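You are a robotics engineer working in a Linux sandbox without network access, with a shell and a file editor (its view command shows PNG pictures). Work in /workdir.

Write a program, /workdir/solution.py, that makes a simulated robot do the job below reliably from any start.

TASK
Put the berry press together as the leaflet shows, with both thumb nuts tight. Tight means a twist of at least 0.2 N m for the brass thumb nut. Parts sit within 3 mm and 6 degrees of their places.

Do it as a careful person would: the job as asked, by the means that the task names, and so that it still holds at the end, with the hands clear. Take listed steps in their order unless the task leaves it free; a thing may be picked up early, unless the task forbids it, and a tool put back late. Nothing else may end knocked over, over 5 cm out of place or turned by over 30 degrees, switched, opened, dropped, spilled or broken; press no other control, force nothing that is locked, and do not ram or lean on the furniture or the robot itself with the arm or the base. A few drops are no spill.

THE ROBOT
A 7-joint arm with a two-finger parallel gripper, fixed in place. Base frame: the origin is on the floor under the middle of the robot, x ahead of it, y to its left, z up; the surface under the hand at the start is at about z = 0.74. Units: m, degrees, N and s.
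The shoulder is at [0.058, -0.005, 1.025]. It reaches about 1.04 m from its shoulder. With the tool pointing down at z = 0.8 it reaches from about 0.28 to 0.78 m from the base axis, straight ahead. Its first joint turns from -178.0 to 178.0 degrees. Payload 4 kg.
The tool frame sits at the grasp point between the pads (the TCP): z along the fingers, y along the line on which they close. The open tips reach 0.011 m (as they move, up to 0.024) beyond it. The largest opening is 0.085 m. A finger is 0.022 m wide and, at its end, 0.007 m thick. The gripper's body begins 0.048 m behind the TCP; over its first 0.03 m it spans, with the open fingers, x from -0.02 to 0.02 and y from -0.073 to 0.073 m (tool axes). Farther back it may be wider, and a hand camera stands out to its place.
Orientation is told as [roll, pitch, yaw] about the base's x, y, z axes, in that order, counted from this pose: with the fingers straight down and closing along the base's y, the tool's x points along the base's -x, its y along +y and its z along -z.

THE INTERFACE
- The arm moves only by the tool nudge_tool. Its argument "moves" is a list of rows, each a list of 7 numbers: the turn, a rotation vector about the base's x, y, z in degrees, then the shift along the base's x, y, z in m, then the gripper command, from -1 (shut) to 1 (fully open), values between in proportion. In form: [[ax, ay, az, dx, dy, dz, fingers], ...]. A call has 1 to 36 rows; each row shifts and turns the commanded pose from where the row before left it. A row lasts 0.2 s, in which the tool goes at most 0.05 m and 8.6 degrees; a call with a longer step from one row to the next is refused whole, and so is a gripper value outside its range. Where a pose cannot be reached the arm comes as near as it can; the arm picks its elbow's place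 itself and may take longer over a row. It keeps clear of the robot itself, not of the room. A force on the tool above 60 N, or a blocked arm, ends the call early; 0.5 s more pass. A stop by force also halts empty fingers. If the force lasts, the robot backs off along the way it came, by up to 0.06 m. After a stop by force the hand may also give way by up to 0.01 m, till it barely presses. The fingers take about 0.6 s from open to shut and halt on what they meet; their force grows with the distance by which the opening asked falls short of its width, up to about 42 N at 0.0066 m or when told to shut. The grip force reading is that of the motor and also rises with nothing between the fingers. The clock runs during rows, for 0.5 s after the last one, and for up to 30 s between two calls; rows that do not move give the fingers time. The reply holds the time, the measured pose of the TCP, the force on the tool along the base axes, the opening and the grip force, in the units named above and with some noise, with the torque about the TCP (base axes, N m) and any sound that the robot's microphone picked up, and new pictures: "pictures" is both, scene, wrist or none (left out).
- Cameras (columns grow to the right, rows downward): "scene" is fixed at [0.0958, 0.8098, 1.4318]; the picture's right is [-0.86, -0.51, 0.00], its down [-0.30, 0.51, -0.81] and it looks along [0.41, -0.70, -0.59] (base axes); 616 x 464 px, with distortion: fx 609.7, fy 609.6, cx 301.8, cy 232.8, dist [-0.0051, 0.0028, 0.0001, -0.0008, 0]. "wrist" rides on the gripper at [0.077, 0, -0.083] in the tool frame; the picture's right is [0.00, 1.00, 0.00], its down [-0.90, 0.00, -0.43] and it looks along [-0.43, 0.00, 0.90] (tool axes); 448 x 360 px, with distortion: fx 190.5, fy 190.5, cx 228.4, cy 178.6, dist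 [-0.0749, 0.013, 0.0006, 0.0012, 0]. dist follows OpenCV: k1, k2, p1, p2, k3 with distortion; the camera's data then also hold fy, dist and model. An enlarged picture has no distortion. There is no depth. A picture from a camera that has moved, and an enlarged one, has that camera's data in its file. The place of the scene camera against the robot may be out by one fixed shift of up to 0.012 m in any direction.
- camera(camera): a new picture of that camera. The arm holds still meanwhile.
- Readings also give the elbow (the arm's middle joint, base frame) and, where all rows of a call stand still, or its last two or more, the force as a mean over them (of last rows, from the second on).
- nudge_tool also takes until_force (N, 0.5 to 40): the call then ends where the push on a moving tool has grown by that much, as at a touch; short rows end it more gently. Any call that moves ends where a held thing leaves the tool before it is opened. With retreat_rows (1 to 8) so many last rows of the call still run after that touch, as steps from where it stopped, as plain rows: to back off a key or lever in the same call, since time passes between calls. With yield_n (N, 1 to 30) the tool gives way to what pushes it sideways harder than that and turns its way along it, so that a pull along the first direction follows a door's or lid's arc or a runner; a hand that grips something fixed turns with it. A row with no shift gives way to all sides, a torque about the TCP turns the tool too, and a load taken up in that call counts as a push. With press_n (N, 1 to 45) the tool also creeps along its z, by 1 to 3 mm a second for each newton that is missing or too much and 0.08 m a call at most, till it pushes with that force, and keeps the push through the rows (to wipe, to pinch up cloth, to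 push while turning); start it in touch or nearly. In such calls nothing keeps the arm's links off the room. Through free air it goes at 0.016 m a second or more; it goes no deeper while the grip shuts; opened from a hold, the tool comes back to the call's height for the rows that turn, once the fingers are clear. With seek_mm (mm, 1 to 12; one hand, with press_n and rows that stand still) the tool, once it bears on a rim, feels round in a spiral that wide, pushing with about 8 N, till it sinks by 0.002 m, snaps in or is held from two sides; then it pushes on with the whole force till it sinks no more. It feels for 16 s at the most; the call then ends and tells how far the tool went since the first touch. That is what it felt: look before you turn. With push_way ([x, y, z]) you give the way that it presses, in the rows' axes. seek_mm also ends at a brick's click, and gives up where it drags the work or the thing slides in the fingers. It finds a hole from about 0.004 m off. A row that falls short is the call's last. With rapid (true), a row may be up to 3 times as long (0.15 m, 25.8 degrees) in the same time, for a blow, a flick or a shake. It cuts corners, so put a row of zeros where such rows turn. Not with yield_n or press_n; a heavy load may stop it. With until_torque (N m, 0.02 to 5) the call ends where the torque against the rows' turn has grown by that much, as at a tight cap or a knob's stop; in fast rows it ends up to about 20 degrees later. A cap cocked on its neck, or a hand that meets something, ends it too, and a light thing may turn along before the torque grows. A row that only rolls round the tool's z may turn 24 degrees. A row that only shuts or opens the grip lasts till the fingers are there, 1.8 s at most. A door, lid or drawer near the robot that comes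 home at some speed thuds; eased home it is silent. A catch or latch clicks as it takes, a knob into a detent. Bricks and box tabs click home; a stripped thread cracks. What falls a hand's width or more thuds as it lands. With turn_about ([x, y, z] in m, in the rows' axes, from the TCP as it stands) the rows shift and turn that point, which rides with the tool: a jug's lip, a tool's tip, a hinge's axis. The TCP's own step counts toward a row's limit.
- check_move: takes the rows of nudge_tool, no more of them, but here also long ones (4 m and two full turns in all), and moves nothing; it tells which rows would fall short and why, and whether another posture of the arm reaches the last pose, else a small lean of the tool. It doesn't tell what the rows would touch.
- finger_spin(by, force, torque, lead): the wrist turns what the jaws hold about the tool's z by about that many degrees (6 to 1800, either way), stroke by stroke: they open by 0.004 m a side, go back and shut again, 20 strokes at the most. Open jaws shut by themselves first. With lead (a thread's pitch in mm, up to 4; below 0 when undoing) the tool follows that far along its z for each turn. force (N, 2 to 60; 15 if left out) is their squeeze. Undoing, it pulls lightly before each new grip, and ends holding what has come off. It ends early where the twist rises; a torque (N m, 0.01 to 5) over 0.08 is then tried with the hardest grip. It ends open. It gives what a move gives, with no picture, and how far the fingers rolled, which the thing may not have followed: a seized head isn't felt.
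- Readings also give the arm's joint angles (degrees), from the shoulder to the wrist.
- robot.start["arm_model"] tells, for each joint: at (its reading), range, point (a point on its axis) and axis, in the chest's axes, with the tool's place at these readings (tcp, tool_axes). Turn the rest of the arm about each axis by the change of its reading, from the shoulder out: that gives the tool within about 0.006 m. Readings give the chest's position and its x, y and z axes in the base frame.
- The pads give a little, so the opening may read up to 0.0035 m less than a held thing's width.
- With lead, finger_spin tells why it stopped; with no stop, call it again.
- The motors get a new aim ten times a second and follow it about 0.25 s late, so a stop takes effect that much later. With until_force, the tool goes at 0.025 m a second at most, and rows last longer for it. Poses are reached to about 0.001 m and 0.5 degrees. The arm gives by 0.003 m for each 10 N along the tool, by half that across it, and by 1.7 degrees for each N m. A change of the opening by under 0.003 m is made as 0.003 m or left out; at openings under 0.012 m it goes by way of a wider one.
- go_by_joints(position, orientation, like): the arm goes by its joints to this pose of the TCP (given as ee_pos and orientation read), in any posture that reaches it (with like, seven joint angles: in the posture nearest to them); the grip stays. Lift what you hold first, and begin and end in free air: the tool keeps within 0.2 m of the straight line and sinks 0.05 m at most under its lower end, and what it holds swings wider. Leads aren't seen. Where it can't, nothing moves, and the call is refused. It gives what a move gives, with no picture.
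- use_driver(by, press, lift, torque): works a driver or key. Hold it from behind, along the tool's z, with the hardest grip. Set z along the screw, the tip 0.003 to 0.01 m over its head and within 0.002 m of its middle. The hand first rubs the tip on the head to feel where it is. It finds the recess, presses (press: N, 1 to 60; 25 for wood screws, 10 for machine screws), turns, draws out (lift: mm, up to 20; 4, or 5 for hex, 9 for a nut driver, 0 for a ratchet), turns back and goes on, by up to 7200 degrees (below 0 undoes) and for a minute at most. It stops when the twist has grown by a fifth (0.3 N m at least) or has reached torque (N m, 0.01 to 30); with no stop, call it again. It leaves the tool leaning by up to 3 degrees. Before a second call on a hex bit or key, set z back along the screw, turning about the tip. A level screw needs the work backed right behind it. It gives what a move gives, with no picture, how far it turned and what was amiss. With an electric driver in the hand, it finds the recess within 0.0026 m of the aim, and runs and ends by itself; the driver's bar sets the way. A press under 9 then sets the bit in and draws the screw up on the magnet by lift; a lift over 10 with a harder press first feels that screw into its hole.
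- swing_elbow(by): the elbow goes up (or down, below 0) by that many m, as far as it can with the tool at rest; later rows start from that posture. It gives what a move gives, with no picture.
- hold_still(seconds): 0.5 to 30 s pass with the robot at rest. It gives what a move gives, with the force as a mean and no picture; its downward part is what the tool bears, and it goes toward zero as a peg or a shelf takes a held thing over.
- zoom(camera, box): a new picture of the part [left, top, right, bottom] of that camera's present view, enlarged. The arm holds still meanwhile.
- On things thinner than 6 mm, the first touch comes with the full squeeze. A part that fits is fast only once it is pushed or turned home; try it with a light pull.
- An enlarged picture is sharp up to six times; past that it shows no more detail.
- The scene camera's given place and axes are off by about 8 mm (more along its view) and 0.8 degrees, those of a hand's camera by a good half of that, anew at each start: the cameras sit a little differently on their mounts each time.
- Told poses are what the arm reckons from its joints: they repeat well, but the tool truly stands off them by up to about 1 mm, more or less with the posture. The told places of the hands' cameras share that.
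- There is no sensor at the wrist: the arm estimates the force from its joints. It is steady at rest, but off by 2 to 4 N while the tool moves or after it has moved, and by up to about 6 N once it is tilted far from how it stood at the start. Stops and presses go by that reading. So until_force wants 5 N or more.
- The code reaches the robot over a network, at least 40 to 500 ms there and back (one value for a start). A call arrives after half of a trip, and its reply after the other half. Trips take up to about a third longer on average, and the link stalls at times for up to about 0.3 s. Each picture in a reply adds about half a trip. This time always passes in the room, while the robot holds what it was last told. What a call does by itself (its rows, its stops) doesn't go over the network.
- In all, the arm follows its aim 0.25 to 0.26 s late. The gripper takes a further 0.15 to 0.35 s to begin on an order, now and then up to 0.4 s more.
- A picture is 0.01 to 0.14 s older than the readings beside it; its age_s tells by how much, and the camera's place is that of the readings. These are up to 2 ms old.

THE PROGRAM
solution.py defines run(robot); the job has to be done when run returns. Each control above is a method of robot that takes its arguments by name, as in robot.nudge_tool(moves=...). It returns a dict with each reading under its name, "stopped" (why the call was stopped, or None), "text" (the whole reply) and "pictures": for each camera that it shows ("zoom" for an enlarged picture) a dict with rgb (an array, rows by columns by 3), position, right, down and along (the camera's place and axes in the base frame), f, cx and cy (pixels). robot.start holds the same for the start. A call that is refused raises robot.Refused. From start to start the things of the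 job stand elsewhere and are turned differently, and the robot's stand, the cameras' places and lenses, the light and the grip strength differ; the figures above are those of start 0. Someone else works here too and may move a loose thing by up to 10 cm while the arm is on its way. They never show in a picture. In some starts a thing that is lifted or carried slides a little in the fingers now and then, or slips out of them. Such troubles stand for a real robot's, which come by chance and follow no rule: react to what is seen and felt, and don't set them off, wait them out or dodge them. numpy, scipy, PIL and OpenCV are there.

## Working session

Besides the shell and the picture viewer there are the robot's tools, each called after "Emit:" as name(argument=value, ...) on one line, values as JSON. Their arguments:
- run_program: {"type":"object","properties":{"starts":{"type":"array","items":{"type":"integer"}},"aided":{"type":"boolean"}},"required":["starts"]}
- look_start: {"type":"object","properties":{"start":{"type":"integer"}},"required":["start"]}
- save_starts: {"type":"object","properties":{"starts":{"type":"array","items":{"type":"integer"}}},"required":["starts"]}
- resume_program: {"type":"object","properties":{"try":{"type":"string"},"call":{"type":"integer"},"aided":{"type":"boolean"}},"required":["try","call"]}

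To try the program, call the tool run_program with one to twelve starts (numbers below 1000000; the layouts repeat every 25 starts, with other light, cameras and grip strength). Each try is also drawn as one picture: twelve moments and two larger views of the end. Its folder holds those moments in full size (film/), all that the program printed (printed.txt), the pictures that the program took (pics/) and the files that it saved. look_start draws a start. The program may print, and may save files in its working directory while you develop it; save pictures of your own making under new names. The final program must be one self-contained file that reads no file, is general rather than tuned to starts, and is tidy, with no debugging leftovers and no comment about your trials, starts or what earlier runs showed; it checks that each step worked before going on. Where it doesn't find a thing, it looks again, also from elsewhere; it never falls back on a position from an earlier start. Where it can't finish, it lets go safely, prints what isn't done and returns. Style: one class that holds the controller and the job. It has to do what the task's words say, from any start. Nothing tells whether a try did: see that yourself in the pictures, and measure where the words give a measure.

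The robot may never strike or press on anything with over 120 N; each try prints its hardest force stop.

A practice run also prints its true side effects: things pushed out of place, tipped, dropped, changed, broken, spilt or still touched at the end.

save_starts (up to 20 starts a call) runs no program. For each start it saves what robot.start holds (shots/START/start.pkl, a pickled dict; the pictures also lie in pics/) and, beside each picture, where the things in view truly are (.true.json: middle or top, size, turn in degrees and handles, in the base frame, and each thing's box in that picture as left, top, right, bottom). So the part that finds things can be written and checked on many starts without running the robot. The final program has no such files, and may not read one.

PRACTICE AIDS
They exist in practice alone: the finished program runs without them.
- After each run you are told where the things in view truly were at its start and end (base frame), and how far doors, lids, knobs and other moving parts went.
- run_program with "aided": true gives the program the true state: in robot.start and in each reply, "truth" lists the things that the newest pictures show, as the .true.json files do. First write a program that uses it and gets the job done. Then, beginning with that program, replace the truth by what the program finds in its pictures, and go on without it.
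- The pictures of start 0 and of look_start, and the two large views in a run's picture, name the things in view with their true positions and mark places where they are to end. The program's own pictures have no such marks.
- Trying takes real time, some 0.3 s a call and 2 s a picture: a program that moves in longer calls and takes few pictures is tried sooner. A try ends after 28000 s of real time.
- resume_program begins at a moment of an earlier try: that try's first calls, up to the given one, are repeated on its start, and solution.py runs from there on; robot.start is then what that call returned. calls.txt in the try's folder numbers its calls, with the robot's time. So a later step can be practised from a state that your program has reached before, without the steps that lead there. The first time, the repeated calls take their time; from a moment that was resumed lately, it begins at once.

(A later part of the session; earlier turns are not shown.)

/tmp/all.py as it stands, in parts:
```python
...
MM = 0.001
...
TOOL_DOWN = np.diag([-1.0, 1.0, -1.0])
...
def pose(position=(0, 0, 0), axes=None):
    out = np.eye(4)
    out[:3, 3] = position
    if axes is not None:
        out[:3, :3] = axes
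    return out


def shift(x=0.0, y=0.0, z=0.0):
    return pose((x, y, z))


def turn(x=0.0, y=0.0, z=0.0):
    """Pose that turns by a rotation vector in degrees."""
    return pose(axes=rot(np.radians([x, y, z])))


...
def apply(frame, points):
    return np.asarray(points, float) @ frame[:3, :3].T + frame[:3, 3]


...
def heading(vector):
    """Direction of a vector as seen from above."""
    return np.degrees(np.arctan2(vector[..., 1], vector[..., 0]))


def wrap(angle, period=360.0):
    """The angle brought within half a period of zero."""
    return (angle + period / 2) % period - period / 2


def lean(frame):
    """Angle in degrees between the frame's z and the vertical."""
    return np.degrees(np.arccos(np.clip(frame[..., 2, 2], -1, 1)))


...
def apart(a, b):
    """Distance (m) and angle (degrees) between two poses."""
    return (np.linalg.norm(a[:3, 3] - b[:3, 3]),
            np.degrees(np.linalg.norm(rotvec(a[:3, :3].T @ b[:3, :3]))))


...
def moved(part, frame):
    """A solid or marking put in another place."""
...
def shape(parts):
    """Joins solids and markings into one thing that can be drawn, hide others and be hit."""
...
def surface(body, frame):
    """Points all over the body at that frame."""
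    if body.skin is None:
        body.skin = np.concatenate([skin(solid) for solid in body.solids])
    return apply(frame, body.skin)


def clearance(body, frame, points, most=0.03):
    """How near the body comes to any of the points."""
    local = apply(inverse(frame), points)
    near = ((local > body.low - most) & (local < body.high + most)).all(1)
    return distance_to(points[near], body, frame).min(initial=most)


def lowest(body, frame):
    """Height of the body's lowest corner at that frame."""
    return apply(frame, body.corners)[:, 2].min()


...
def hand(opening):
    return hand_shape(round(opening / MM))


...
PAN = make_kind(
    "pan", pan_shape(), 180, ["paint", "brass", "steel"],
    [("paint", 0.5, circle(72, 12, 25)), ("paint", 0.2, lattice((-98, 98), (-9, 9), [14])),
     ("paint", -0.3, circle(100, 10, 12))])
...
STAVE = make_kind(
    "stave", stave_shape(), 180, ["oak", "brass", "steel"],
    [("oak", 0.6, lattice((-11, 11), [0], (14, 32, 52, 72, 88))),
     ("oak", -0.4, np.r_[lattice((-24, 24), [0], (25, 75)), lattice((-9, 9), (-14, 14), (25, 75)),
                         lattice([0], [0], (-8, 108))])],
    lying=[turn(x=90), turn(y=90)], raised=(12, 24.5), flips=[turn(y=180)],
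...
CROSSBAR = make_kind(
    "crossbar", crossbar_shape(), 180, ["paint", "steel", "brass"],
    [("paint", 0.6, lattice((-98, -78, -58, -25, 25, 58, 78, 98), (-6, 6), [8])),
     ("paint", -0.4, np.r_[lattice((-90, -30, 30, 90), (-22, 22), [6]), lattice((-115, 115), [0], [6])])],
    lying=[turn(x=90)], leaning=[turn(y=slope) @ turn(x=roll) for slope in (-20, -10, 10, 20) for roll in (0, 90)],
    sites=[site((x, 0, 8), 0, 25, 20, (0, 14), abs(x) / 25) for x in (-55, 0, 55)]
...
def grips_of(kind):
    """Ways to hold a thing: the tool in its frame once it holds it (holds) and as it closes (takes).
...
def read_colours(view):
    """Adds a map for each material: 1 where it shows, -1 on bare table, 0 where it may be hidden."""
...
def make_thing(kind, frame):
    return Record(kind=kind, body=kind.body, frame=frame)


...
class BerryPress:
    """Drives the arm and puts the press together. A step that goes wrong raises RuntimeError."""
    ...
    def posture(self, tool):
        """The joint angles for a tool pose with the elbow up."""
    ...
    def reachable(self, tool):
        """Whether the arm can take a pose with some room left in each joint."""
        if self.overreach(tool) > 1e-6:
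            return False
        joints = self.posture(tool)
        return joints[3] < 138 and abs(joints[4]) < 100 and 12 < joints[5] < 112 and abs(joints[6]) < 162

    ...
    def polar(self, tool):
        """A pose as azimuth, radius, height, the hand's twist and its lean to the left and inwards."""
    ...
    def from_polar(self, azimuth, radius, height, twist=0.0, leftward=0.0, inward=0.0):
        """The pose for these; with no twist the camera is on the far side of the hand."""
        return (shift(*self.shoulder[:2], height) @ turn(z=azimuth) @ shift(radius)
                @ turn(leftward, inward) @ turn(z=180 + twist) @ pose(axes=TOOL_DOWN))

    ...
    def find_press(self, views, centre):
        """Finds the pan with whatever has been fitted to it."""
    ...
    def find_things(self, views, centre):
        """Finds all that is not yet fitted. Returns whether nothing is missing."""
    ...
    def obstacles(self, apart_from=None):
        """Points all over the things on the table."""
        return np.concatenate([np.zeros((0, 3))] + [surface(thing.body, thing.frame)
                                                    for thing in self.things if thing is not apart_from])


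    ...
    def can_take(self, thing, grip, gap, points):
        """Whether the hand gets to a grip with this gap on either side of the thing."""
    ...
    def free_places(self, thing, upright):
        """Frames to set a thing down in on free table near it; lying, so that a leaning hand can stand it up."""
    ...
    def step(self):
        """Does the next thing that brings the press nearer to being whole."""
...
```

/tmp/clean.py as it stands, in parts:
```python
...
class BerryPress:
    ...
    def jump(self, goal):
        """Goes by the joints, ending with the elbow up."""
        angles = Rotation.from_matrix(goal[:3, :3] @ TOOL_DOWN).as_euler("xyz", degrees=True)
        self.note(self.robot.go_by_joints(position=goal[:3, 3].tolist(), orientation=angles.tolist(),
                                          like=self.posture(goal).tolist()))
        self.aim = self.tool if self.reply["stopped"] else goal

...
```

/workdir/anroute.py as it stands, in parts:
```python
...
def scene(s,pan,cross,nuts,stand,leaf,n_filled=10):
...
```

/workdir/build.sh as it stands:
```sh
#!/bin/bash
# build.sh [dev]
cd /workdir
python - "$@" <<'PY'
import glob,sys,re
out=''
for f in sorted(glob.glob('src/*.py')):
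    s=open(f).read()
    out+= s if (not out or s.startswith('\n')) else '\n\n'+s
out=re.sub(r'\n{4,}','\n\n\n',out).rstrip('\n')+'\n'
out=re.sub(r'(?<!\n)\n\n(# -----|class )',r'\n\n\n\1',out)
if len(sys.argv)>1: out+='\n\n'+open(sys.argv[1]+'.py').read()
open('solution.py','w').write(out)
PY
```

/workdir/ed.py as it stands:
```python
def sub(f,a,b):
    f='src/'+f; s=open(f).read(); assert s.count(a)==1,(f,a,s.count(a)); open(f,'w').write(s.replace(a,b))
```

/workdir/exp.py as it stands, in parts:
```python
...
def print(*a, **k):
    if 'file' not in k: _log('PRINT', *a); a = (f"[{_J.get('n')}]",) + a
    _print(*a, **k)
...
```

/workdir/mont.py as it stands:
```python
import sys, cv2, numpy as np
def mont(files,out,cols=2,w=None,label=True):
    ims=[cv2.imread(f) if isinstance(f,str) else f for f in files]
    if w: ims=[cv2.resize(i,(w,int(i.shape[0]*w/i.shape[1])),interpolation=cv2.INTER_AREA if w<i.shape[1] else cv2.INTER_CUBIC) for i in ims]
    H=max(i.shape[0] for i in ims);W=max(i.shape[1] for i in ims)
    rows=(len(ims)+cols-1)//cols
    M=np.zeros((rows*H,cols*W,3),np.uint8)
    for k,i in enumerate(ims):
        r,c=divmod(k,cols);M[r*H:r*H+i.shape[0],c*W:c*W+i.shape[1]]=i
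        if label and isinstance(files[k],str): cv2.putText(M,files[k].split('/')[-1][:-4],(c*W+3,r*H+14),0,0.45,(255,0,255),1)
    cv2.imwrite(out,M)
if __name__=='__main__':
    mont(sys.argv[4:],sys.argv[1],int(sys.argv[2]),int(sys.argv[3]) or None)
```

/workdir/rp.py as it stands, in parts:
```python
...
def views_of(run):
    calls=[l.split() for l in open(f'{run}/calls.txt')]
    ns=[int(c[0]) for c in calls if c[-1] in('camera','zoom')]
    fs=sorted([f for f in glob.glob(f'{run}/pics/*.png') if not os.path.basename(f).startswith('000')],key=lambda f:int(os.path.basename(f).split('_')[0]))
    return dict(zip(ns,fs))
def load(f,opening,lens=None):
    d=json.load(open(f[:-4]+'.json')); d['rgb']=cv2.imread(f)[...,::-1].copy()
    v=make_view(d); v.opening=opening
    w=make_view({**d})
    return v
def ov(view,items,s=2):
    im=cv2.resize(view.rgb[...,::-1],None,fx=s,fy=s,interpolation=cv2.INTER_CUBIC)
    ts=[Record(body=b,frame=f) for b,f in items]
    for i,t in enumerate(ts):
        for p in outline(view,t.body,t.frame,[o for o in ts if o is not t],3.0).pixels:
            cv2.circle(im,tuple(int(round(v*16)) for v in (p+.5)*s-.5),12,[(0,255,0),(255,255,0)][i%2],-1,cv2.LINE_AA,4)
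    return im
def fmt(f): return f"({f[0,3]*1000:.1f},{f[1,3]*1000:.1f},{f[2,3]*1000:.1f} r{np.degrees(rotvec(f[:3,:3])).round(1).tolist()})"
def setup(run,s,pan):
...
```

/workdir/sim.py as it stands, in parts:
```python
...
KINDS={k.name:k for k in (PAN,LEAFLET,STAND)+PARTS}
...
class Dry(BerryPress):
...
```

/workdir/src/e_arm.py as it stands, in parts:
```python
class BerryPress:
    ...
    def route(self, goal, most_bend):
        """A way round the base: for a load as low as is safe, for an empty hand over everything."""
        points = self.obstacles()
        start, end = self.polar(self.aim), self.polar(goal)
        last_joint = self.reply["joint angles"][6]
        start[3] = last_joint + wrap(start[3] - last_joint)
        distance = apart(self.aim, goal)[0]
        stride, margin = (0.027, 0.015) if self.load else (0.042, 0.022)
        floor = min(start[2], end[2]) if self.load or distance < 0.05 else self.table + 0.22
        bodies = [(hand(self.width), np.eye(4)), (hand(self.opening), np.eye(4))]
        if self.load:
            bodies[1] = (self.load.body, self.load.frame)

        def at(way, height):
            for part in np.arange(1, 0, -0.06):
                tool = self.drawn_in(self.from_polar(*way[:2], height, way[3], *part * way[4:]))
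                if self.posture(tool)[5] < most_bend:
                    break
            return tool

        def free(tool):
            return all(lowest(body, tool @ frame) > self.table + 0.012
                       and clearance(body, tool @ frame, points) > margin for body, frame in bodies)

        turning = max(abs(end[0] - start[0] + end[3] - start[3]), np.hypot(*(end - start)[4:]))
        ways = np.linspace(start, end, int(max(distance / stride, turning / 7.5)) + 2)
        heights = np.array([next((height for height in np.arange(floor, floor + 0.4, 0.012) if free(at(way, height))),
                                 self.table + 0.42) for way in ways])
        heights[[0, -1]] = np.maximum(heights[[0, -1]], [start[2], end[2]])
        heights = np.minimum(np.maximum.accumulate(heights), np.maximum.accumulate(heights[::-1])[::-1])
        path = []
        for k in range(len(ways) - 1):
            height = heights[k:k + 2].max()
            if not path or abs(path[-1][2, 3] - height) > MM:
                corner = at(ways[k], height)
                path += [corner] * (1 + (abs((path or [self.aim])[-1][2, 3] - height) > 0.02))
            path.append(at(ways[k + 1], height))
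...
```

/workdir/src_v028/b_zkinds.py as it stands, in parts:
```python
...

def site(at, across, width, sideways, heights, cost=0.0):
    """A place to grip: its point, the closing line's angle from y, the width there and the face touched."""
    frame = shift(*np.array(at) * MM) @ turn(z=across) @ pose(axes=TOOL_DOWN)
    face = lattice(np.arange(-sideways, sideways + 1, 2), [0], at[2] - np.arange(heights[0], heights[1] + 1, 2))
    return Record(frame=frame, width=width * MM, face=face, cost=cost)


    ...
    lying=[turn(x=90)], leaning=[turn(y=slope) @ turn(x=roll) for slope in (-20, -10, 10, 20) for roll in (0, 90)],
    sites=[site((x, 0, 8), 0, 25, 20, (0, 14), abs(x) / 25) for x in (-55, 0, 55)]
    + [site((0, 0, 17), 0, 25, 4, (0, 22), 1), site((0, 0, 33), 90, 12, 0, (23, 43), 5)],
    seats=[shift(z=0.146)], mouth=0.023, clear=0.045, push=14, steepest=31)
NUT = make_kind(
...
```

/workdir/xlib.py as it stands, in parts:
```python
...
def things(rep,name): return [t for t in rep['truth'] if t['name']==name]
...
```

```bash
cd /workdir; cat > an1041.py <<'E'
from rp import *
from mont import mont
run='runs/030_start1041'
get,c=setup(run,1041,shift(0.4665,-0.1025,0.74)@turn(z=61))
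print(fmt(c.frame),c.count)
class Fake:
    start=pickle.load(open('shots/1041/start.pkl','rb'))
j=BerryPress(Fake); j.lens_error=c.lens_error; j.table=c.frame[2,3]
j.press=make_thing(PAN,c.frame); j.things=[j.press]
for seat in j.seats[:10]:
    seat.filled=True
    parts=[moved(p,seat.frame) for p in seat.kind.body.parts]
    if seat.kind is not STAVE: parts=[Record(**{**vars(p),'edges':p.edges[:0]}) for p in parts]
    j.press.body=shape(j.press.body.parts+parts)
vs=[read_colours(get(n,85 if n!=365 else 8,c.lens_error)) for n in range(365,384,2)]
centre=j.from_polar(j.azimuth,0.55,j.table)[:3,3]
print(j.find_press(vs,centre), j.find_things(vs,np.r_[centre[:2],j.table]))
for t in j.things: print(t.kind.name,fmt(t.frame),round(t.score,2),lean(t.frame))
pickle.dump([(t.kind.name,t.frame) for t in j.things],open('v/things1041.pkl','wb'))
mont([ov(vs[k],[(t.body,t.frame) for t in j.things if t.kind.sites],2) for k in (2,3)],'/tmp/m.png',2,None)
E
python an1041.py
```

```text
(466.3,-103.3,739.7 r[0.0, 0.0, 61.3]) 13
True True
pan (466.5,-103.0,739.6 r[0.0, -0.0, 61.3]) 0.55 0.006326153869559503
leaflet (845.0,24.9,740.0 r[-0.0, -0.0, -87.2]) 0.66 0.041029545280961144
stand (549.9,178.9,739.5 r[0.0, -0.0, 90.1]) 0.59 0.0051591024440963505
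crossbar (601.0,-118.5,753.0 r[68.3, 70.7, 70.8]) 0.6 89.98102007863352
nut (690.8,-349.4,739.3 r[-0.0, 0.0, -1.7]) 0.67 0.000929237603739704
nut (575.4,-102.2,739.7 r[-0.0, 0.0, -1.6]) 0.67 0.002361008327631968
```

View /tmp/m.png

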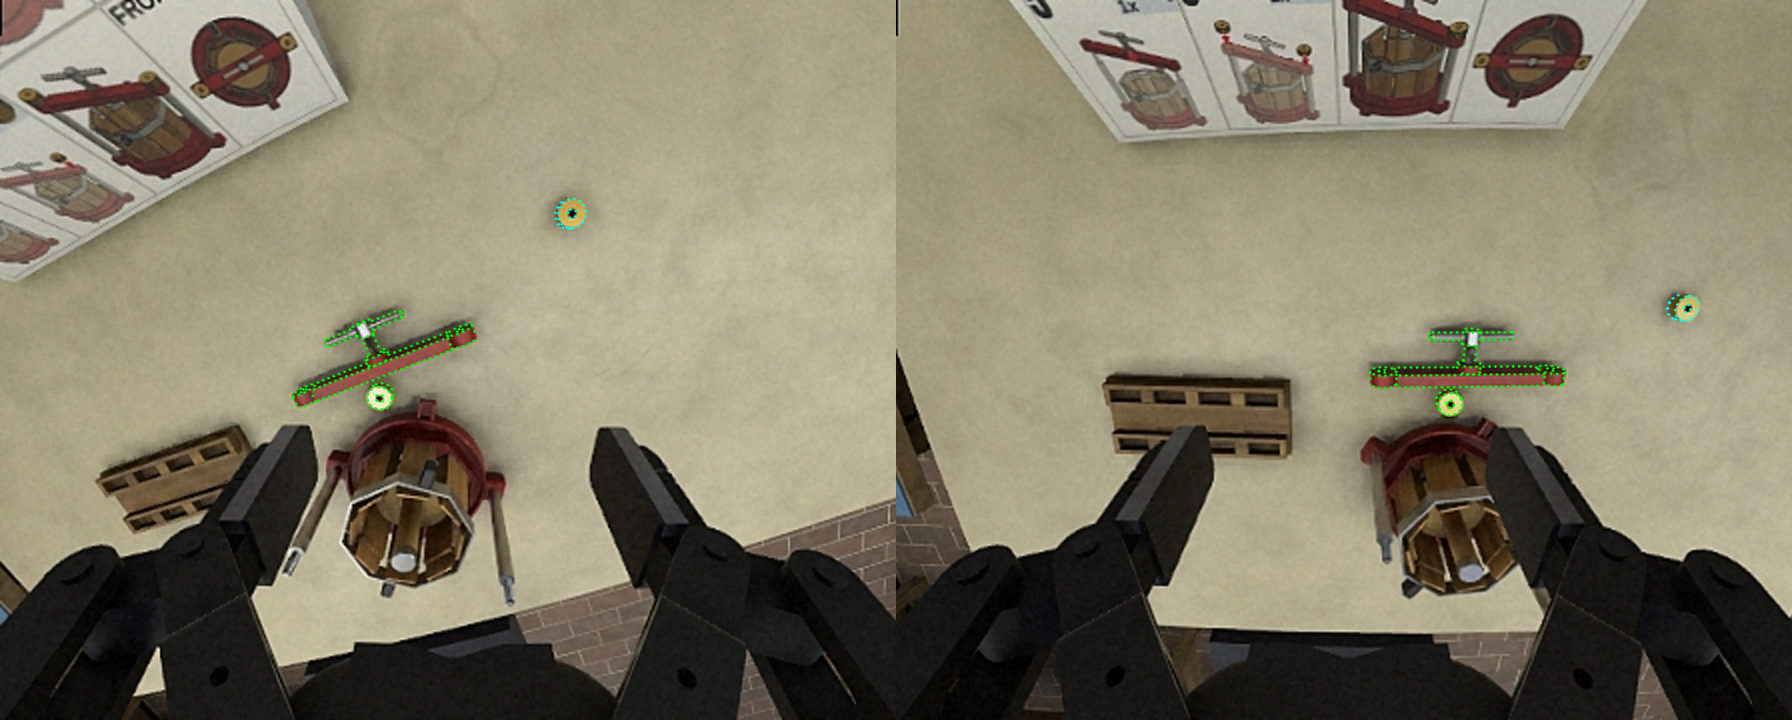

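```bash
cd /workdir && cat > an1041b.py <<'E'
from sim import *
def mk():
    j=Dry(Fake(1041)); j.log=[]; j.things=[make_thing(KINDS[n],f) for n,f in pickle.load(open('v/things1041.pkl','rb'))]; j.press=j.things[0]; j.table=j.press.frame[2,3]
    for seat in j.seats[:10]:
        seat.filled=True
        j.press.body=shape(j.press.body.parts+[moved(p,seat.frame) for p in seat.kind.body.parts])
    j.table_top=cv2.convexHull(np.array([[.39,.36],[.39,-.45],[.88,-.5],[1,.3]],np.float32))
    return j
if __name__=='__main__':
    j=mk()
    t=[t for t in j.things if t.kind is CROSSBAR][0]
    g=grips_of(CROSSBAR); pts=j.obstacles(t)
    tools=t.frame@g.takes
    usable=(lean(tools)>118)&(abs(tools[...,2,1])<0.5)
    print(usable.sum())
    for k,r in np.argwhere(usable):
        grip=Record(take=g.takes[k,r],hold=g.holds[k],width=g.widths[k]); tool=tools[k,r]
        if r: continue
        selfc=clearance(hand(grip.width+3*MM),grip.hold,surface(t.body,np.eye(4)),MM)
        if selfc<0: continue
        print(k,round(g.widths[k]*1000),'lean',round(180-lean(tool)),'z',tool[:3,2].round(2),'x',tool[:3,0].round(1),'reach',j.reachable(tool),j.posture(tool).round(),'low',round(lowest(hand(grip.width),tool)-j.table,4),j.can_take(t,grip,0.005,pts),g.firm[k])
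    for up in (True,False): print(len(j.free_places(t,up)))
E
python an1041b.py
```

```text
1180
3408 12 lean 45 z [-0.71 -0.02 -0.71] x [ 0.7  0.  -0.7] reach False [ -8.  92.   0.   0.   9. 132.  13.] low 0.0091 False False
3427 12 lean 45 z [-0.71 -0.02 -0.71] x [-0.7 -0.   0.7] reach False [  -8.   92.    0.    0.    9.  132. -167.] low 0.0091 False False
3525 12 lean 30 z [ 0.5   0.02 -0.87] x [0.9 0.  0.5] reach False [ -17.   44.    0.  110. -106.    9.  122.] low 0.0096 False False
3534 12 lean 30 z [ 0.5   0.02 -0.87] x [-0.9 -0.  -0.5] reach False [ -17.   44.    0.  110. -106.    9.  -58.] low 0.0096 False False
48
20
```

```bash
cd /workdir && cat > solution.py <<'E'
def run(robot):
    def show(r): print(r["ee_pos"], r["orientation"], r["wrist_force"], r["torque"], r["grip_width"], r["grip_force"], r["stopped"])
    show(robot.start)
    robot.camera(camera="wrist")
    show(robot.nudge_tool(moves=[[0,0,0,0,0,0.024,-1]]+[[0,0,0,0,0,0,-1]]*2, pictures="wrist"))
    show(robot.nudge_tool(moves=[[0,0,0,-0.01,0,0.024,-1]]*3+[[0,0,0,0,0,0,-1]]*2, pictures="both"))
    show(robot.hold_still(seconds=3))
    show(robot.nudge_tool(moves=[[0,0,0,-0.02,0.02,0,-1]]*4+[[0,0,0,0,0,0,-1]]*2, pictures="both"))
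    show(robot.nudge_tool(moves=[[0,0,0,0,0,0.03,-1]]*3+[[0,0,0,0,0,0,-1]]*2, pictures="both"))
E
```

```text
(no output)
```

Emit:
resume_program(try="030_start1041", call=360)

```text
start 1041: the program ran to its end; ended at 796 s after 6 calls; force stops 0; side effects: berry bar is still touched; picture: runs/032_start1041/film.png
truly, at the start (base frame, m): press pan middle [0.475, -0.107, 0.824], turned 61.0 degrees; oak stave middle [0.459, 0.308, 0.79], turned -144.0 degrees; oak stave middle [0.64, 0.247, 0.79], turned 144.0 degrees; oak stave middle [0.486, 0.174, 0.79], turned 80.0 degrees; oak stave middle [0.491, 0.058, 0.79], turned 17.0 degrees; oak stave middle [0.598, 0.31, 0.79], turned -96.0 degrees; oak stave middle [0.419, 0.229, 0.747], turned 95.0 degrees; oak stave middle [0.464, 0.1, 0.79], turned -4.0 degrees; oak stave middle [0.438, 0.174, 0.79], turned 126.0 degrees; steel hoop middle [0.45, -0.353, 0.748], turned 75.0 degrees; wooden plunger middle [0.691, 0.013, 0.791], turned -164.0 degrees; crossbar middle [0.775, -0.455, 0.769], turned -168.0 degrees; brass thumb nut middle [0.714, -0.221, 0.747], turned 159.0 degrees; brass thumb nut middle [0.691, -0.349, 0.747], turned -146.0 degrees
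truly, at the end (base frame, m): press pan middle [0.475, -0.107, 0.824], turned 61.0 degrees; oak stave middle [0.482, -0.154, 0.804], turned -164.0 degrees; oak stave middle [0.452, -0.052, 0.804], turned -164.0 degrees; oak stave middle [0.492, -0.056, 0.804], turned 151.0 degrees; oak stave middle [0.517, -0.087, 0.804], turned -73.0 degrees; oak stave middle [0.42, -0.077, 0.804], turned -119.0 degrees; oak stave middle [0.415, -0.118, 0.804], turned 106.0 degrees; oak stave middle [0.513, -0.128, 0.804], turned 61.0 degrees; oak stave middle [0.441, -0.149, 0.804], turned 151.0 degrees; steel hoop middle [0.467, -0.102, 0.844], turned 62.0 degrees; wooden plunger middle [0.466, -0.102, 0.829], turned 177.0 degrees; crossbar middle [0.664, -0.375, 0.913], turned -168.0 degrees; brass thumb nut middle [0.714, -0.221, 0.747], turned 159.0 degrees; brass thumb nut middle [0.691, -0.349, 0.747], turned -146.0 degrees
[0.7091, -0.4698, 0.7707] [0.2, 30.1, -167.6] [0.8, 0.2, 0.3] [-0.04, 0.02, 0.11] 0.0259 24.9 None
[0.7086, -0.4695, 0.7942] [0.2, 30.1, -167.6] [-0.9, -0.3, -5.0] [0.12, -0.44, 0.08] 0.0259 25.6 None
[0.6783, -0.4692, 0.8668] [0.2, 30.2, -167.6] [1.0, -1.0, -2.1] [0.21, -0.14, 0.09] 0.0259 24.5 None
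[0.6783, -0.4692, 0.8668] [0.2, 30.2, -167.6] [0.9, -1.0, -2.0] [0.19, -0.15, 0.07] 0.0259 24.6 None
[0.5983, -0.3892, 0.8666] [0.2, 30.1, -167.6] [1.3, -1.6, -3.9] [0.26, -0.32, 0.04] 0.0259 24.7 None
[0.5985, -0.3893, 0.9567] [0.0, 30.0, -167.7] [0.1, -0.4, -5.4] [0.07, -0.23, 0.08] 0.0259 24.6 None
```

```bash
cd /workdir && ls runs/032_start1041/pics | grep png; python mont.py /tmp/m.png 4 420 $(ls runs/032_start1041/pics/*.png | tail -8)
```

```text
406_wrist.png
407_wrist.png
408_scene.png
408_wrist.png
410_scene.png
410_wrist.png
411_scene.png
411_wrist.png
```

View /tmp/m.png

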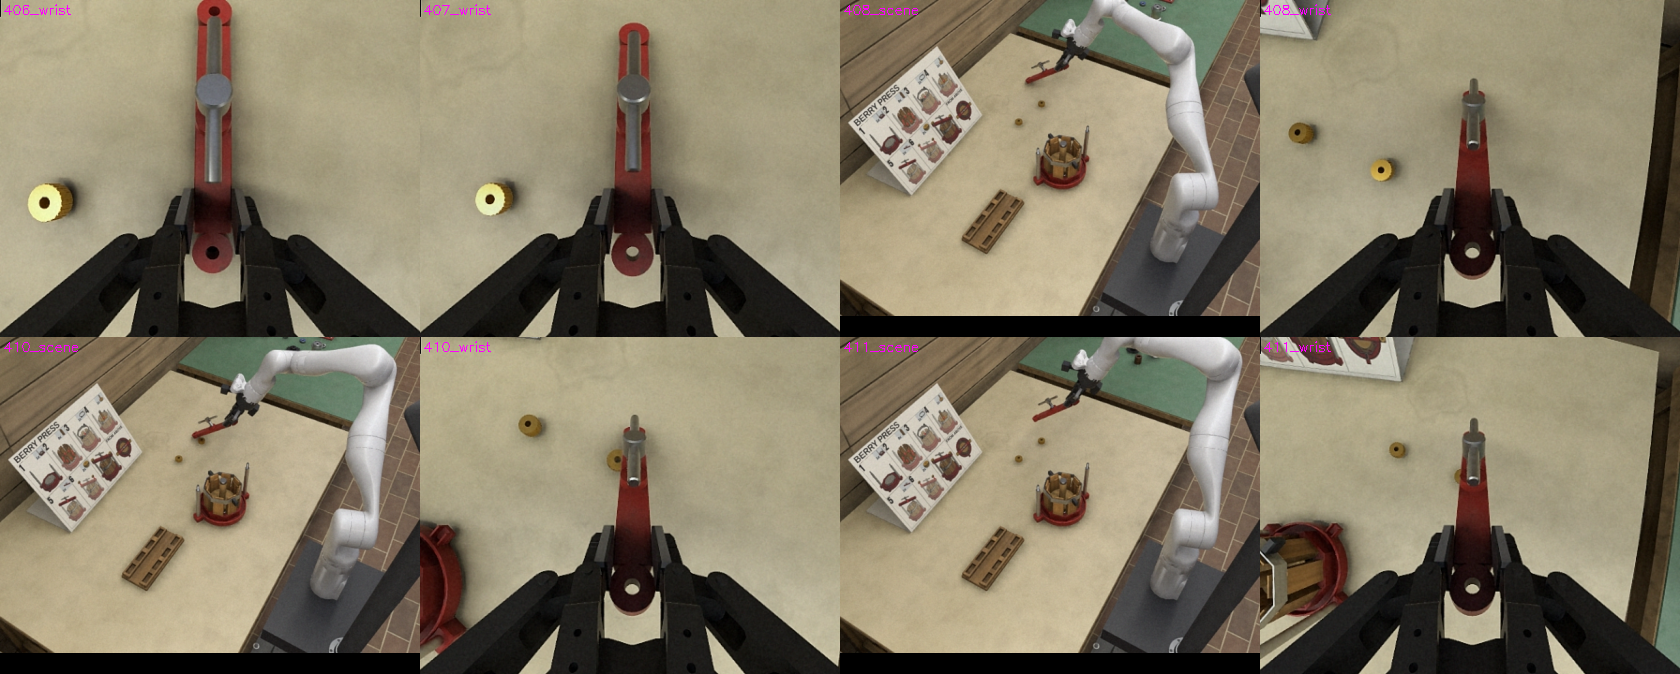

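```bash
cd /workdir
python - <<'E'
from ed import sub
sub('b_zkinds.py','''def site(at, across, width, sideways, heights, cost=0.0):
    """A place to grip: its point, the closing line's angle from y, the width there and the face touched."""
    frame = shift(*np.array(at) * MM) @ turn(z=across) @ pose(axes=TOOL_DOWN)
''','''def site(at, across, width, sideways, heights, cost=0.0, tipped=0):
    """A place to grip: its point, the closing line's angle from y, the width there and the face touched.

    All of these are given for the thing as it is once tipped about its x by so many degrees.
    """
    frame = turn(x=-tipped) @ shift(*np.array(at) * MM) @ turn(z=across) @ pose(axes=TOOL_DOWN)
''')
sub('b_zkinds.py','''    sites=[site((x, 0, 8), 0, 25, 20, (0, 14), abs(x) / 25) for x in (-55, 0, 55)]
    + [site((0, 0, 17), 0, 25, 4, (0, 22), 1), site((0, 0, 33), 90, 12, 0, (23, 43), 5)],
''','''    sites=[site((0, 0, 8), 0, 25, 20, (0, 14)), site((0, 0, 17), 0, 25, 4, (0, 22), 1),
           site((0, 0, 33), 90, 12, 0, (23, 43), 5), site((0, 0, 26), 90, 24, 0, (14, 22), 6)]
    + [site((x, -6.8, 0), 0, 13.6, 12, (-12, 12), 2, tipped=90) for x in (-25, 25)],
''')
sub('e_arm.py','''        """A way round the base: for a load as low as is safe, for an empty hand over everything."""
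''','''        """A way round the base and never under anything: low for a load, high for an empty hand."""
''')
sub('e_arm.py','''        stride, margin = (0.027, 0.015) if self.load else (0.042, 0.022)
        floor = min(start[2], end[2]) if self.load or distance < 0.05 else self.table + 0.22
        bodies = [(hand(self.width), np.eye(4)), (hand(self.opening), np.eye(4))]
        if self.load:
            bodies[1] = (self.load.body, self.load.frame)
''','''        stride = 0.027 if self.load else 0.042
        floor = min(start[2], end[2]) if self.load or distance < 0.05 else self.table + 0.22
        if self.load:  # it may swivel in the fingers, so its far end gets more room
            length = np.linalg.norm(apply(self.load.frame, self.load.body.corners), axis=1).max()
            bodies = [(hand(self.width), np.eye(4), 0.015), (self.load.body, self.load.frame, 0.013 + 0.1 * length)]
        else:
            bodies = [(hand(opening), np.eye(4), 0.022) for opening in (self.width, self.opening)]
''')
sub('e_arm.py','''        def free(tool):
            return all(lowest(body, tool @ frame) > self.table + 0.012
                       and clearance(body, tool @ frame, points) > margin for body, frame in bodies)

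''','''        def blocked(tool):
            return any(lowest(body, tool @ frame) < self.table + 0.012
                       or clearance(body, tool @ frame, points, 0.04) < margin for body, frame, margin in bodies)

        def least_height(way):
            levels = np.arange(floor, max(floor, self.table + 0.41) + MM, 0.012)[::-1]
            return next((level + 0.012 for level in levels if blocked(at(way, level))), floor)

''')
sub('e_arm.py','''        heights = np.array([next((height for height in np.arange(floor, floor + 0.4, 0.012) if free(at(way, height))),
                                 self.table + 0.42) for way in ways])
''','''        heights = np.array([least_height(way) for way in ways])
''')
E
time python anroute.py 2>&1 | awk '{print}' | cut -c1-90 | head -70
```

```text
['cr:w25t15z29'] [0.006 0.    0.029]
[ 0.683 -0.393  0.788] 79 lean 0 low 0.048 clear 0.0256 nut
[ 0.683 -0.393  0.788] 79 lean 0 low 0.048 clear 0.03 leaflet
[ 0.684 -0.373  0.788] 86 lean 1 low 0.046 clear 0.03 leaflet
[ 0.684 -0.353  0.788] 93 lean 2 low 0.045 clear 0.029 pan
[ 0.684 -0.353  0.872] 93 lean 2 low 0.129 clear 0.0295 pan
[ 0.684 -0.353  0.872] 93 lean 2 low 0.129 clear 0.03 leaflet
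[ 0.684 -0.333  0.872] 101 lean 2 low 0.127 clear 0.0248 pan
[ 0.684 -0.333  0.884] 101 lean 2 low 0.139 clear 0.025 pan
[ 0.683 -0.314  0.884] 108 lean 3 low 0.138 clear 0.03 leaflet
[ 0.681 -0.295  0.884] 115 lean 3 low 0.137 clear 0.03 leaflet
[ 0.679 -0.276  0.884] 122 lean 4 low 0.137 clear 0.03 leaflet
[ 0.677 -0.257  0.884] 130 lean 4 low 0.137 clear 0.03 leaflet
[ 0.674 -0.239  0.884] 137 lean 4 low 0.137 clear 0.03 leaflet
[ 0.67  -0.221  0.884] 144 lean 3 low 0.137 clear 0.03 leaflet
[ 0.67  -0.221  0.932] 144 lean 3 low 0.185 clear 0.03 leaflet
[ 0.67  -0.221  0.932] 144 lean 3 low 0.185 clear 0.03 leaflet
[ 0.666 -0.203  0.932] 151 lean 3 low 0.186 clear 0.0296 pan
[ 0.662 -0.186  0.932] 158 lean 2 low 0.187 clear 0.0279 pan
[ 0.657 -0.168  0.932] 166 lean 2 low 0.189 clear 0.0262 pan
[ 0.657 -0.168  0.944] 166 lean 2 low 0.201 clear 0.0262 pan
[ 0.652 -0.152  0.944] 173 lean 1 low 0.202 clear 0.03 leaflet
[ 0.646 -0.135  0.944] 180 lean 0 low 0.204 clear 0.03 leaflet
[ 0.646 -0.135  0.944] 180 lean 0 low 0.204 clear 0.03 leaflet
[ 0.646 -0.135  0.931] 180 lean 0 low 0.191 clear 0.0222 pan
['cr:w25t31r7z33'] [0.015 0.    0.033]
[ 0.775 -0.456  0.764] -172 lean 7 low 0.022 clear 0.03 leaflet
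[ 0.775 -0.456  0.764] -172 lean 7 low 0.022 clear 0.03 leaflet
[ 0.763 -0.432  0.764] -169 lean 7 low 0.022 clear 0.03 leaflet
[ 0.751 -0.41   0.764] -166 lean 6 low 0.021 clear 0.03 leaflet
[ 0.751 -0.41   0.776] -166 lean 6 low 0.033 clear 0.03 leaflet
[ 0.738 -0.387  0.776] -164 lean 6 low 0.032 clear 0.0257 nut
[ 0.738 -0.387  0.788] -164 lean 6 low 0.044 clear 0.0257 nut
[ 0.724 -0.365  0.788] -161 lean 6 low 0.044 clear 0.0295 nut
[ 0.71  -0.344  0.787] -158 lean 5 low 0.043 clear 0.0297 nut
[ 0.695 -0.323  0.787] -155 lean 5 low 0.043 clear 0.03 leaflet
[ 0.68  -0.302  0.787] -153 lean 5 low 0.043 clear 0.03 leaflet
[ 0.665 -0.282  0.787] -150 lean 5 low 0.043 clear 0.0267 nut
[ 0.649 -0.263  0.787] -147 lean 4 low 0.043 clear 0.0269 nut
[ 0.632 -0.244  0.787] -144 lean 4 low 0.043 clear 0.0286 nut
[ 0.615 -0.226  0.787] -141 lean 4 low 0.043 clear 0.03 leaflet
[ 0.598 -0.209  0.787] -139 lean 3 low 0.043 clear 0.03 leaflet
[ 0.58  -0.192  0.787] -136 lean 3 low 0.043 clear 0.03 leaflet
[ 0.58  -0.192  0.847] -136 lean 3 low 0.103 clear 0.03 leaflet
[ 0.58  -0.192  0.847] -136 lean 3 low 0.103 clear 0.03 leaflet
[ 0.562 -0.175  0.847] -133 lean 2 low 0.104 clear 0.0265 pan
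[ 0.562 -0.175  0.883] -133 lean 2 low 0.14 clear 0.0265 pan
[ 0.562 -0.175  0.883] -133 lean 2 low 0.14 clear 0.03 pan
[ 0.544 -0.159  0.883] -130 lean 2 low 0.14 clear 0.0298 pan
[ 0.525 -0.144  0.883] -127 lean 2 low 0.141 clear 0.0279 pan
[ 0.525 -0.144  0.943] -127 lean 2 low 0.201 clear 0.028 pan
[ 0.525 -0.144  0.943] -127 lean 2 low 0.201 clear 0.03 leaflet
[ 0.506 -0.13   0.944] -125 lean 1 low 0.202 clear 0.03 leaflet
[ 0.486 -0.116  0.944] -122 lean 1 low 0.203 clear 0.03 leaflet
[ 0.466 -0.103  0.944] -119 lean 0 low 0.204 clear 0.03 leaflet
[ 0.466 -0.103  0.944] -119 lean 0 low 0.204 clear 0.03 leaflet
[ 0.466 -0.103  0.931] -119 lean 0 low 0.191 clear 0.0222 pan
real	0m6.848s
user	0m7.406s
sys	0m0.094s
```

```bash
cd /workdir && ./build.sh && cat > covbar.py <<'E'
from anroute import *
import multiprocessing as mp
def one(a):
    mode,seed=a
    rng=np.random.default_rng(seed)
    j=scene(1142,(rng.uniform(.5,.64),rng.uniform(-.12,.05),rng.uniform(0,180)),(0.683,-0.393,79),[(0.5,-0.45),(0.42,-0.3)],(0.55,0.25,-90),(0.86,0.0,-90))
    t=j.things[1]
    for _ in range(1000):
        if mode=='far':
            r=rng.uniform(0.76,0.9); az=np.radians(rng.uniform(-42,-14)); f=shift(0.058+r*np.cos(az),r*np.sin(az),0.74)@turn(z=rng.uniform(0,360))
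        else:
            r=rng.uniform(0.1,0.35); az=rng.uniform(0,6.28); f=shift(j.press.frame[0,3]+r*np.cos(az),j.press.frame[1,3]+r*np.sin(az),0.74)@turn(z=rng.uniform(0,360))@CROSSBAR.stances[1]
            if f[0,3]<0.38: continue
        if clearance(CROSSBAR.body,f,j.obstacles(t))>(0.025 if mode=='far' else 0.002): break
    t.frame=f; t0=time.time()
    try:
        for i in range(6):
            if j.seats[10].filled: break
            j.step()
        else: j.log.append('FAIL loop')
    except RuntimeError as e: j.log.append('FAIL '+str(e))
    p=j.polar(shift(*f[:3,3])@pose(axes=TOOL_DOWN))
    return f"{mode} {seed} r{p[1]:.2f} rel{wrap(heading(f[:,0])-p[0],180):.0f} d{apart(f,j.press.frame)[0]:.2f} {time.time()-t0:.0f}s "+' '.join(x for i,x in enumerate(j.log) if not(x[0]=='!' and j.log[i-1][0]=='!'))
if __name__=='__main__':
    with mp.Pool(int(sys.argv[4]) if len(sys.argv)>4 else 4) as P:
        for l in P.imap(one,[(sys.argv[1],s) for s in range(int(sys.argv[2]),int(sys.argv[3]))]): print(l[:150],flush=True)
E
nproc; export OMP_NUM_THREADS=1 OPENBLAS_NUM_THREADS=1; timeout 280 python covbar.py far 0 30; timeout 280 python covbar.py lie 0 24
```

```text
2
far 0 r0.76 rel-12 d0.26 5s cr:w25t15z29
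far 1 r0.89 rel6 d0.58 7s cr:w25t30z31
far 2 r0.77 rel-72 d0.34 4s cr:w25t8r-8z30
far 3 r0.84 rel15 d0.49 6s cr:w25t30z31
far 4 r0.77 rel-19 d0.32 5s cr:w25t15z29
far 5 r0.80 rel-1 d0.54 6s cr:w25t15z29
far 6 r0.85 rel-82 d0.45 10s cr:w12t46r-6z44 >park0/t45 cr:w25t0z27
far 7 r0.79 rel-12 d0.49 6s cr:w25t15z29
far 8 r0.82 rel70 d0.52 7s cr:w25t21r14z36
far 9 r0.87 rel-8 d0.35 6s cr:w25t30z31
far 10 r0.78 rel77 d0.30 6s cr:w25t17r8z33
far 11 r0.76 rel12 d0.46 6s cr:w25t15z29
far 12 r0.78 rel-65 d0.50 5s cr:w25t30z31
far 13 r0.80 rel21 d0.54 7s cr:w25t15z29
far 14 r0.88 rel41 d0.39 6s cr:w25t31r7z33
far 15 r0.76 rel79 d0.38 7s cr:w25t8r8z30
far 16 r0.81 rel32 d0.36 6s cr:w25t30z31
far 17 r0.81 rel-5 d0.40 5s cr:w25t15z29
far 18 r0.85 rel17 d0.46 6s cr:w25t30z31
far 19 r0.77 rel-68 d0.48 6s cr:w25t30z31
far 20 r0.83 rel56 d0.45 7s cr:w25t31r7z33
far 21 r0.77 rel17 d0.34 6s cr:w25t15z29
far 22 r0.85 rel25 d0.41 7s cr:w25t30z31
far 23 r0.77 rel-29 d0.35 5s cr:w25t15z29
far 24 r0.83 rel51 d0.41 7s cr:w25t31r7z33
far 25 r0.81 rel-68 d0.44 5s cr:w25t31r-7z33
far 26 r0.86 rel37 d0.36 6s cr:w25t30z33
far 27 r0.76 rel-38 d0.39 5s cr:w25t15z29
far 28 r0.76 rel-21 d0.53 4s cr:w25t15z29
far 29 r0.80 rel46 d0.49 5s cr:w25t30z31
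lie 0 r0.61 rel51 d0.28 10s cr:w12t45z44 >park0/t45 cr:w25t0z27
lie 1 r0.66 rel-50 d0.19 17s cr:w14t0z7 >park90/t0 cr:w12t45z44 >park0/t45 cr:w25t0z27
lie 2 r0.59 rel-79 d0.12 15s cr:w14t15z7g5 >park90/t15 cr:w12t45z44 >park0/t45 cr:w25t0z27
lie 3 r0.64 rel-27 d0.22 16s cr:w14t0z7 >park90/t0 cr:w12t45z44 >park0/t45 cr:w25t0z27
lie 4 r0.48 rel-29 d0.15 16s cr:w14t0z7 >park90/t0 cr:w12t45z44 >park0/t45 cr:w25t0z27
lie 5 r0.70 rel-46 d0.15 16s cr:w14t0z7 >park90/t0 cr:w12t45z44 >park0/t45 cr:w25t0z27
lie 6 r0.74 rel55 d0.22 9s cr:w12t46r6z44 >park0/t45 cr:w25t0z27
lie 7 r0.75 rel-65 d0.22 15s cr:w14t15z7 >park90/t15 cr:w12t45z44 >park0/t45 cr:w25t0z27
lie 8 r0.70 rel-23 d0.30 14s cr:w14t0z7 >park90/t0 cr:w24t30z35 >park0/t60 cr:w25t0z27
lie 9 r0.61 rel3 d0.27 10s cr:w12t45z44 >park0/t45 cr:w25t0z27
lie 10 r0.42 rel59 d0.16 14s cr:w14t0z7 >park90/t0 cr:w24t30z35 >park0/t60 cr:w25t0z27
lie 11 r0.68 rel67 d0.27 16s cr:w14t0z7 >park90/t0 cr:w12t45z44 >park0/t45 cr:w25t0z27
lie 12 r0.73 rel-56 d0.30 12s cr:w12t46r-6z44 >park0/t45 cr:w25t0z27
lie 13 r0.34 rel38 d0.22 9s cr:w12t45z44 >park0/t45 cr:w25t0z27
lie 14 r0.61 rel25 d0.32 9s cr:w12t45z44 >park0/t45 cr:w25t0z27
lie 15 r0.70 rel-31 d0.33 13s cr:w12t45z44 >park0/t45 cr:w25t0z27
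lie 16 r0.41 rel29 d0.17 9s cr:w12t45z44 >park0/t45 cr:w25t0z27
lie 17 r0.49 rel-67 d0.19 0s FAIL no way was found to take the crossbar
lie 18 r0.59 rel24 d0.23 9s cr:w24t30z35 >park0/t60 cr:w25t0z27
lie 19 r0.39 rel-88 d0.19 15s cr:w14t0z7 >park90/t0 cr:w12t45z44 >park0/t45 cr:w25t0z27
lie 20 r0.63 rel76 d0.15 17s cr:w14t0z7 >park90/t0 cr:w12t45z44 >park0/t45 cr:w25t0z27
lie 21 r0.70 rel43 d0.27 11s cr:w12t45z44 >park0/t45 cr:w25t0z27
lie 22 r0.72 rel45 d0.29 15s cr:w14t0z7 >park90/t0 cr:w12t45z44 >park0/t45 cr:w25t0z27
lie 23 r0.34 rel-69 d0.23 7s cr:w24t30z35 >park0/t60 cr:w25t0z27
```

```bash
cd /workdir && cat > setb.py <<'E'
from rp import *
from mont import mont
import sys
ims=[]
for a in sys.argv[1:]:
    run,*ks=a.split(':'); run=glob.glob(f'runs/{run}')[0]
    V=views_of(run); ns=sorted(V)
    js=[int(l.split()[0]) for l in open(f'{run}/calls.txt') if 'go_by_joints' in l][1:]
    print(run,js)
    for k in (map(int,ks) if ks else range(len(js))):
        b=[n for n in ns if n<js[k]][-3:]; a_=[n for n in ns if n>js[k]]
        for n in b+[a_[1],a_[3]]:
            im=cv2.resize(cv2.imread(V[n]),(340,273),interpolation=cv2.INTER_AREA); cv2.putText(im,f'{run[-4:]} {n}/{js[k]}',(3,14),0,0.5,(255,0,255),1); ims.append(im)
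mont(ims,'/tmp/m.png',5,None)
E
python setb.py 029_start125 029_start327 029_start530:1:2 030_start835
```

```text
runs/029_start125 [177]
runs/029_start327 [62]
runs/029_start530 [40, 64, 96, 264, 291, 372, 504]
runs/030_start835 [238]
```

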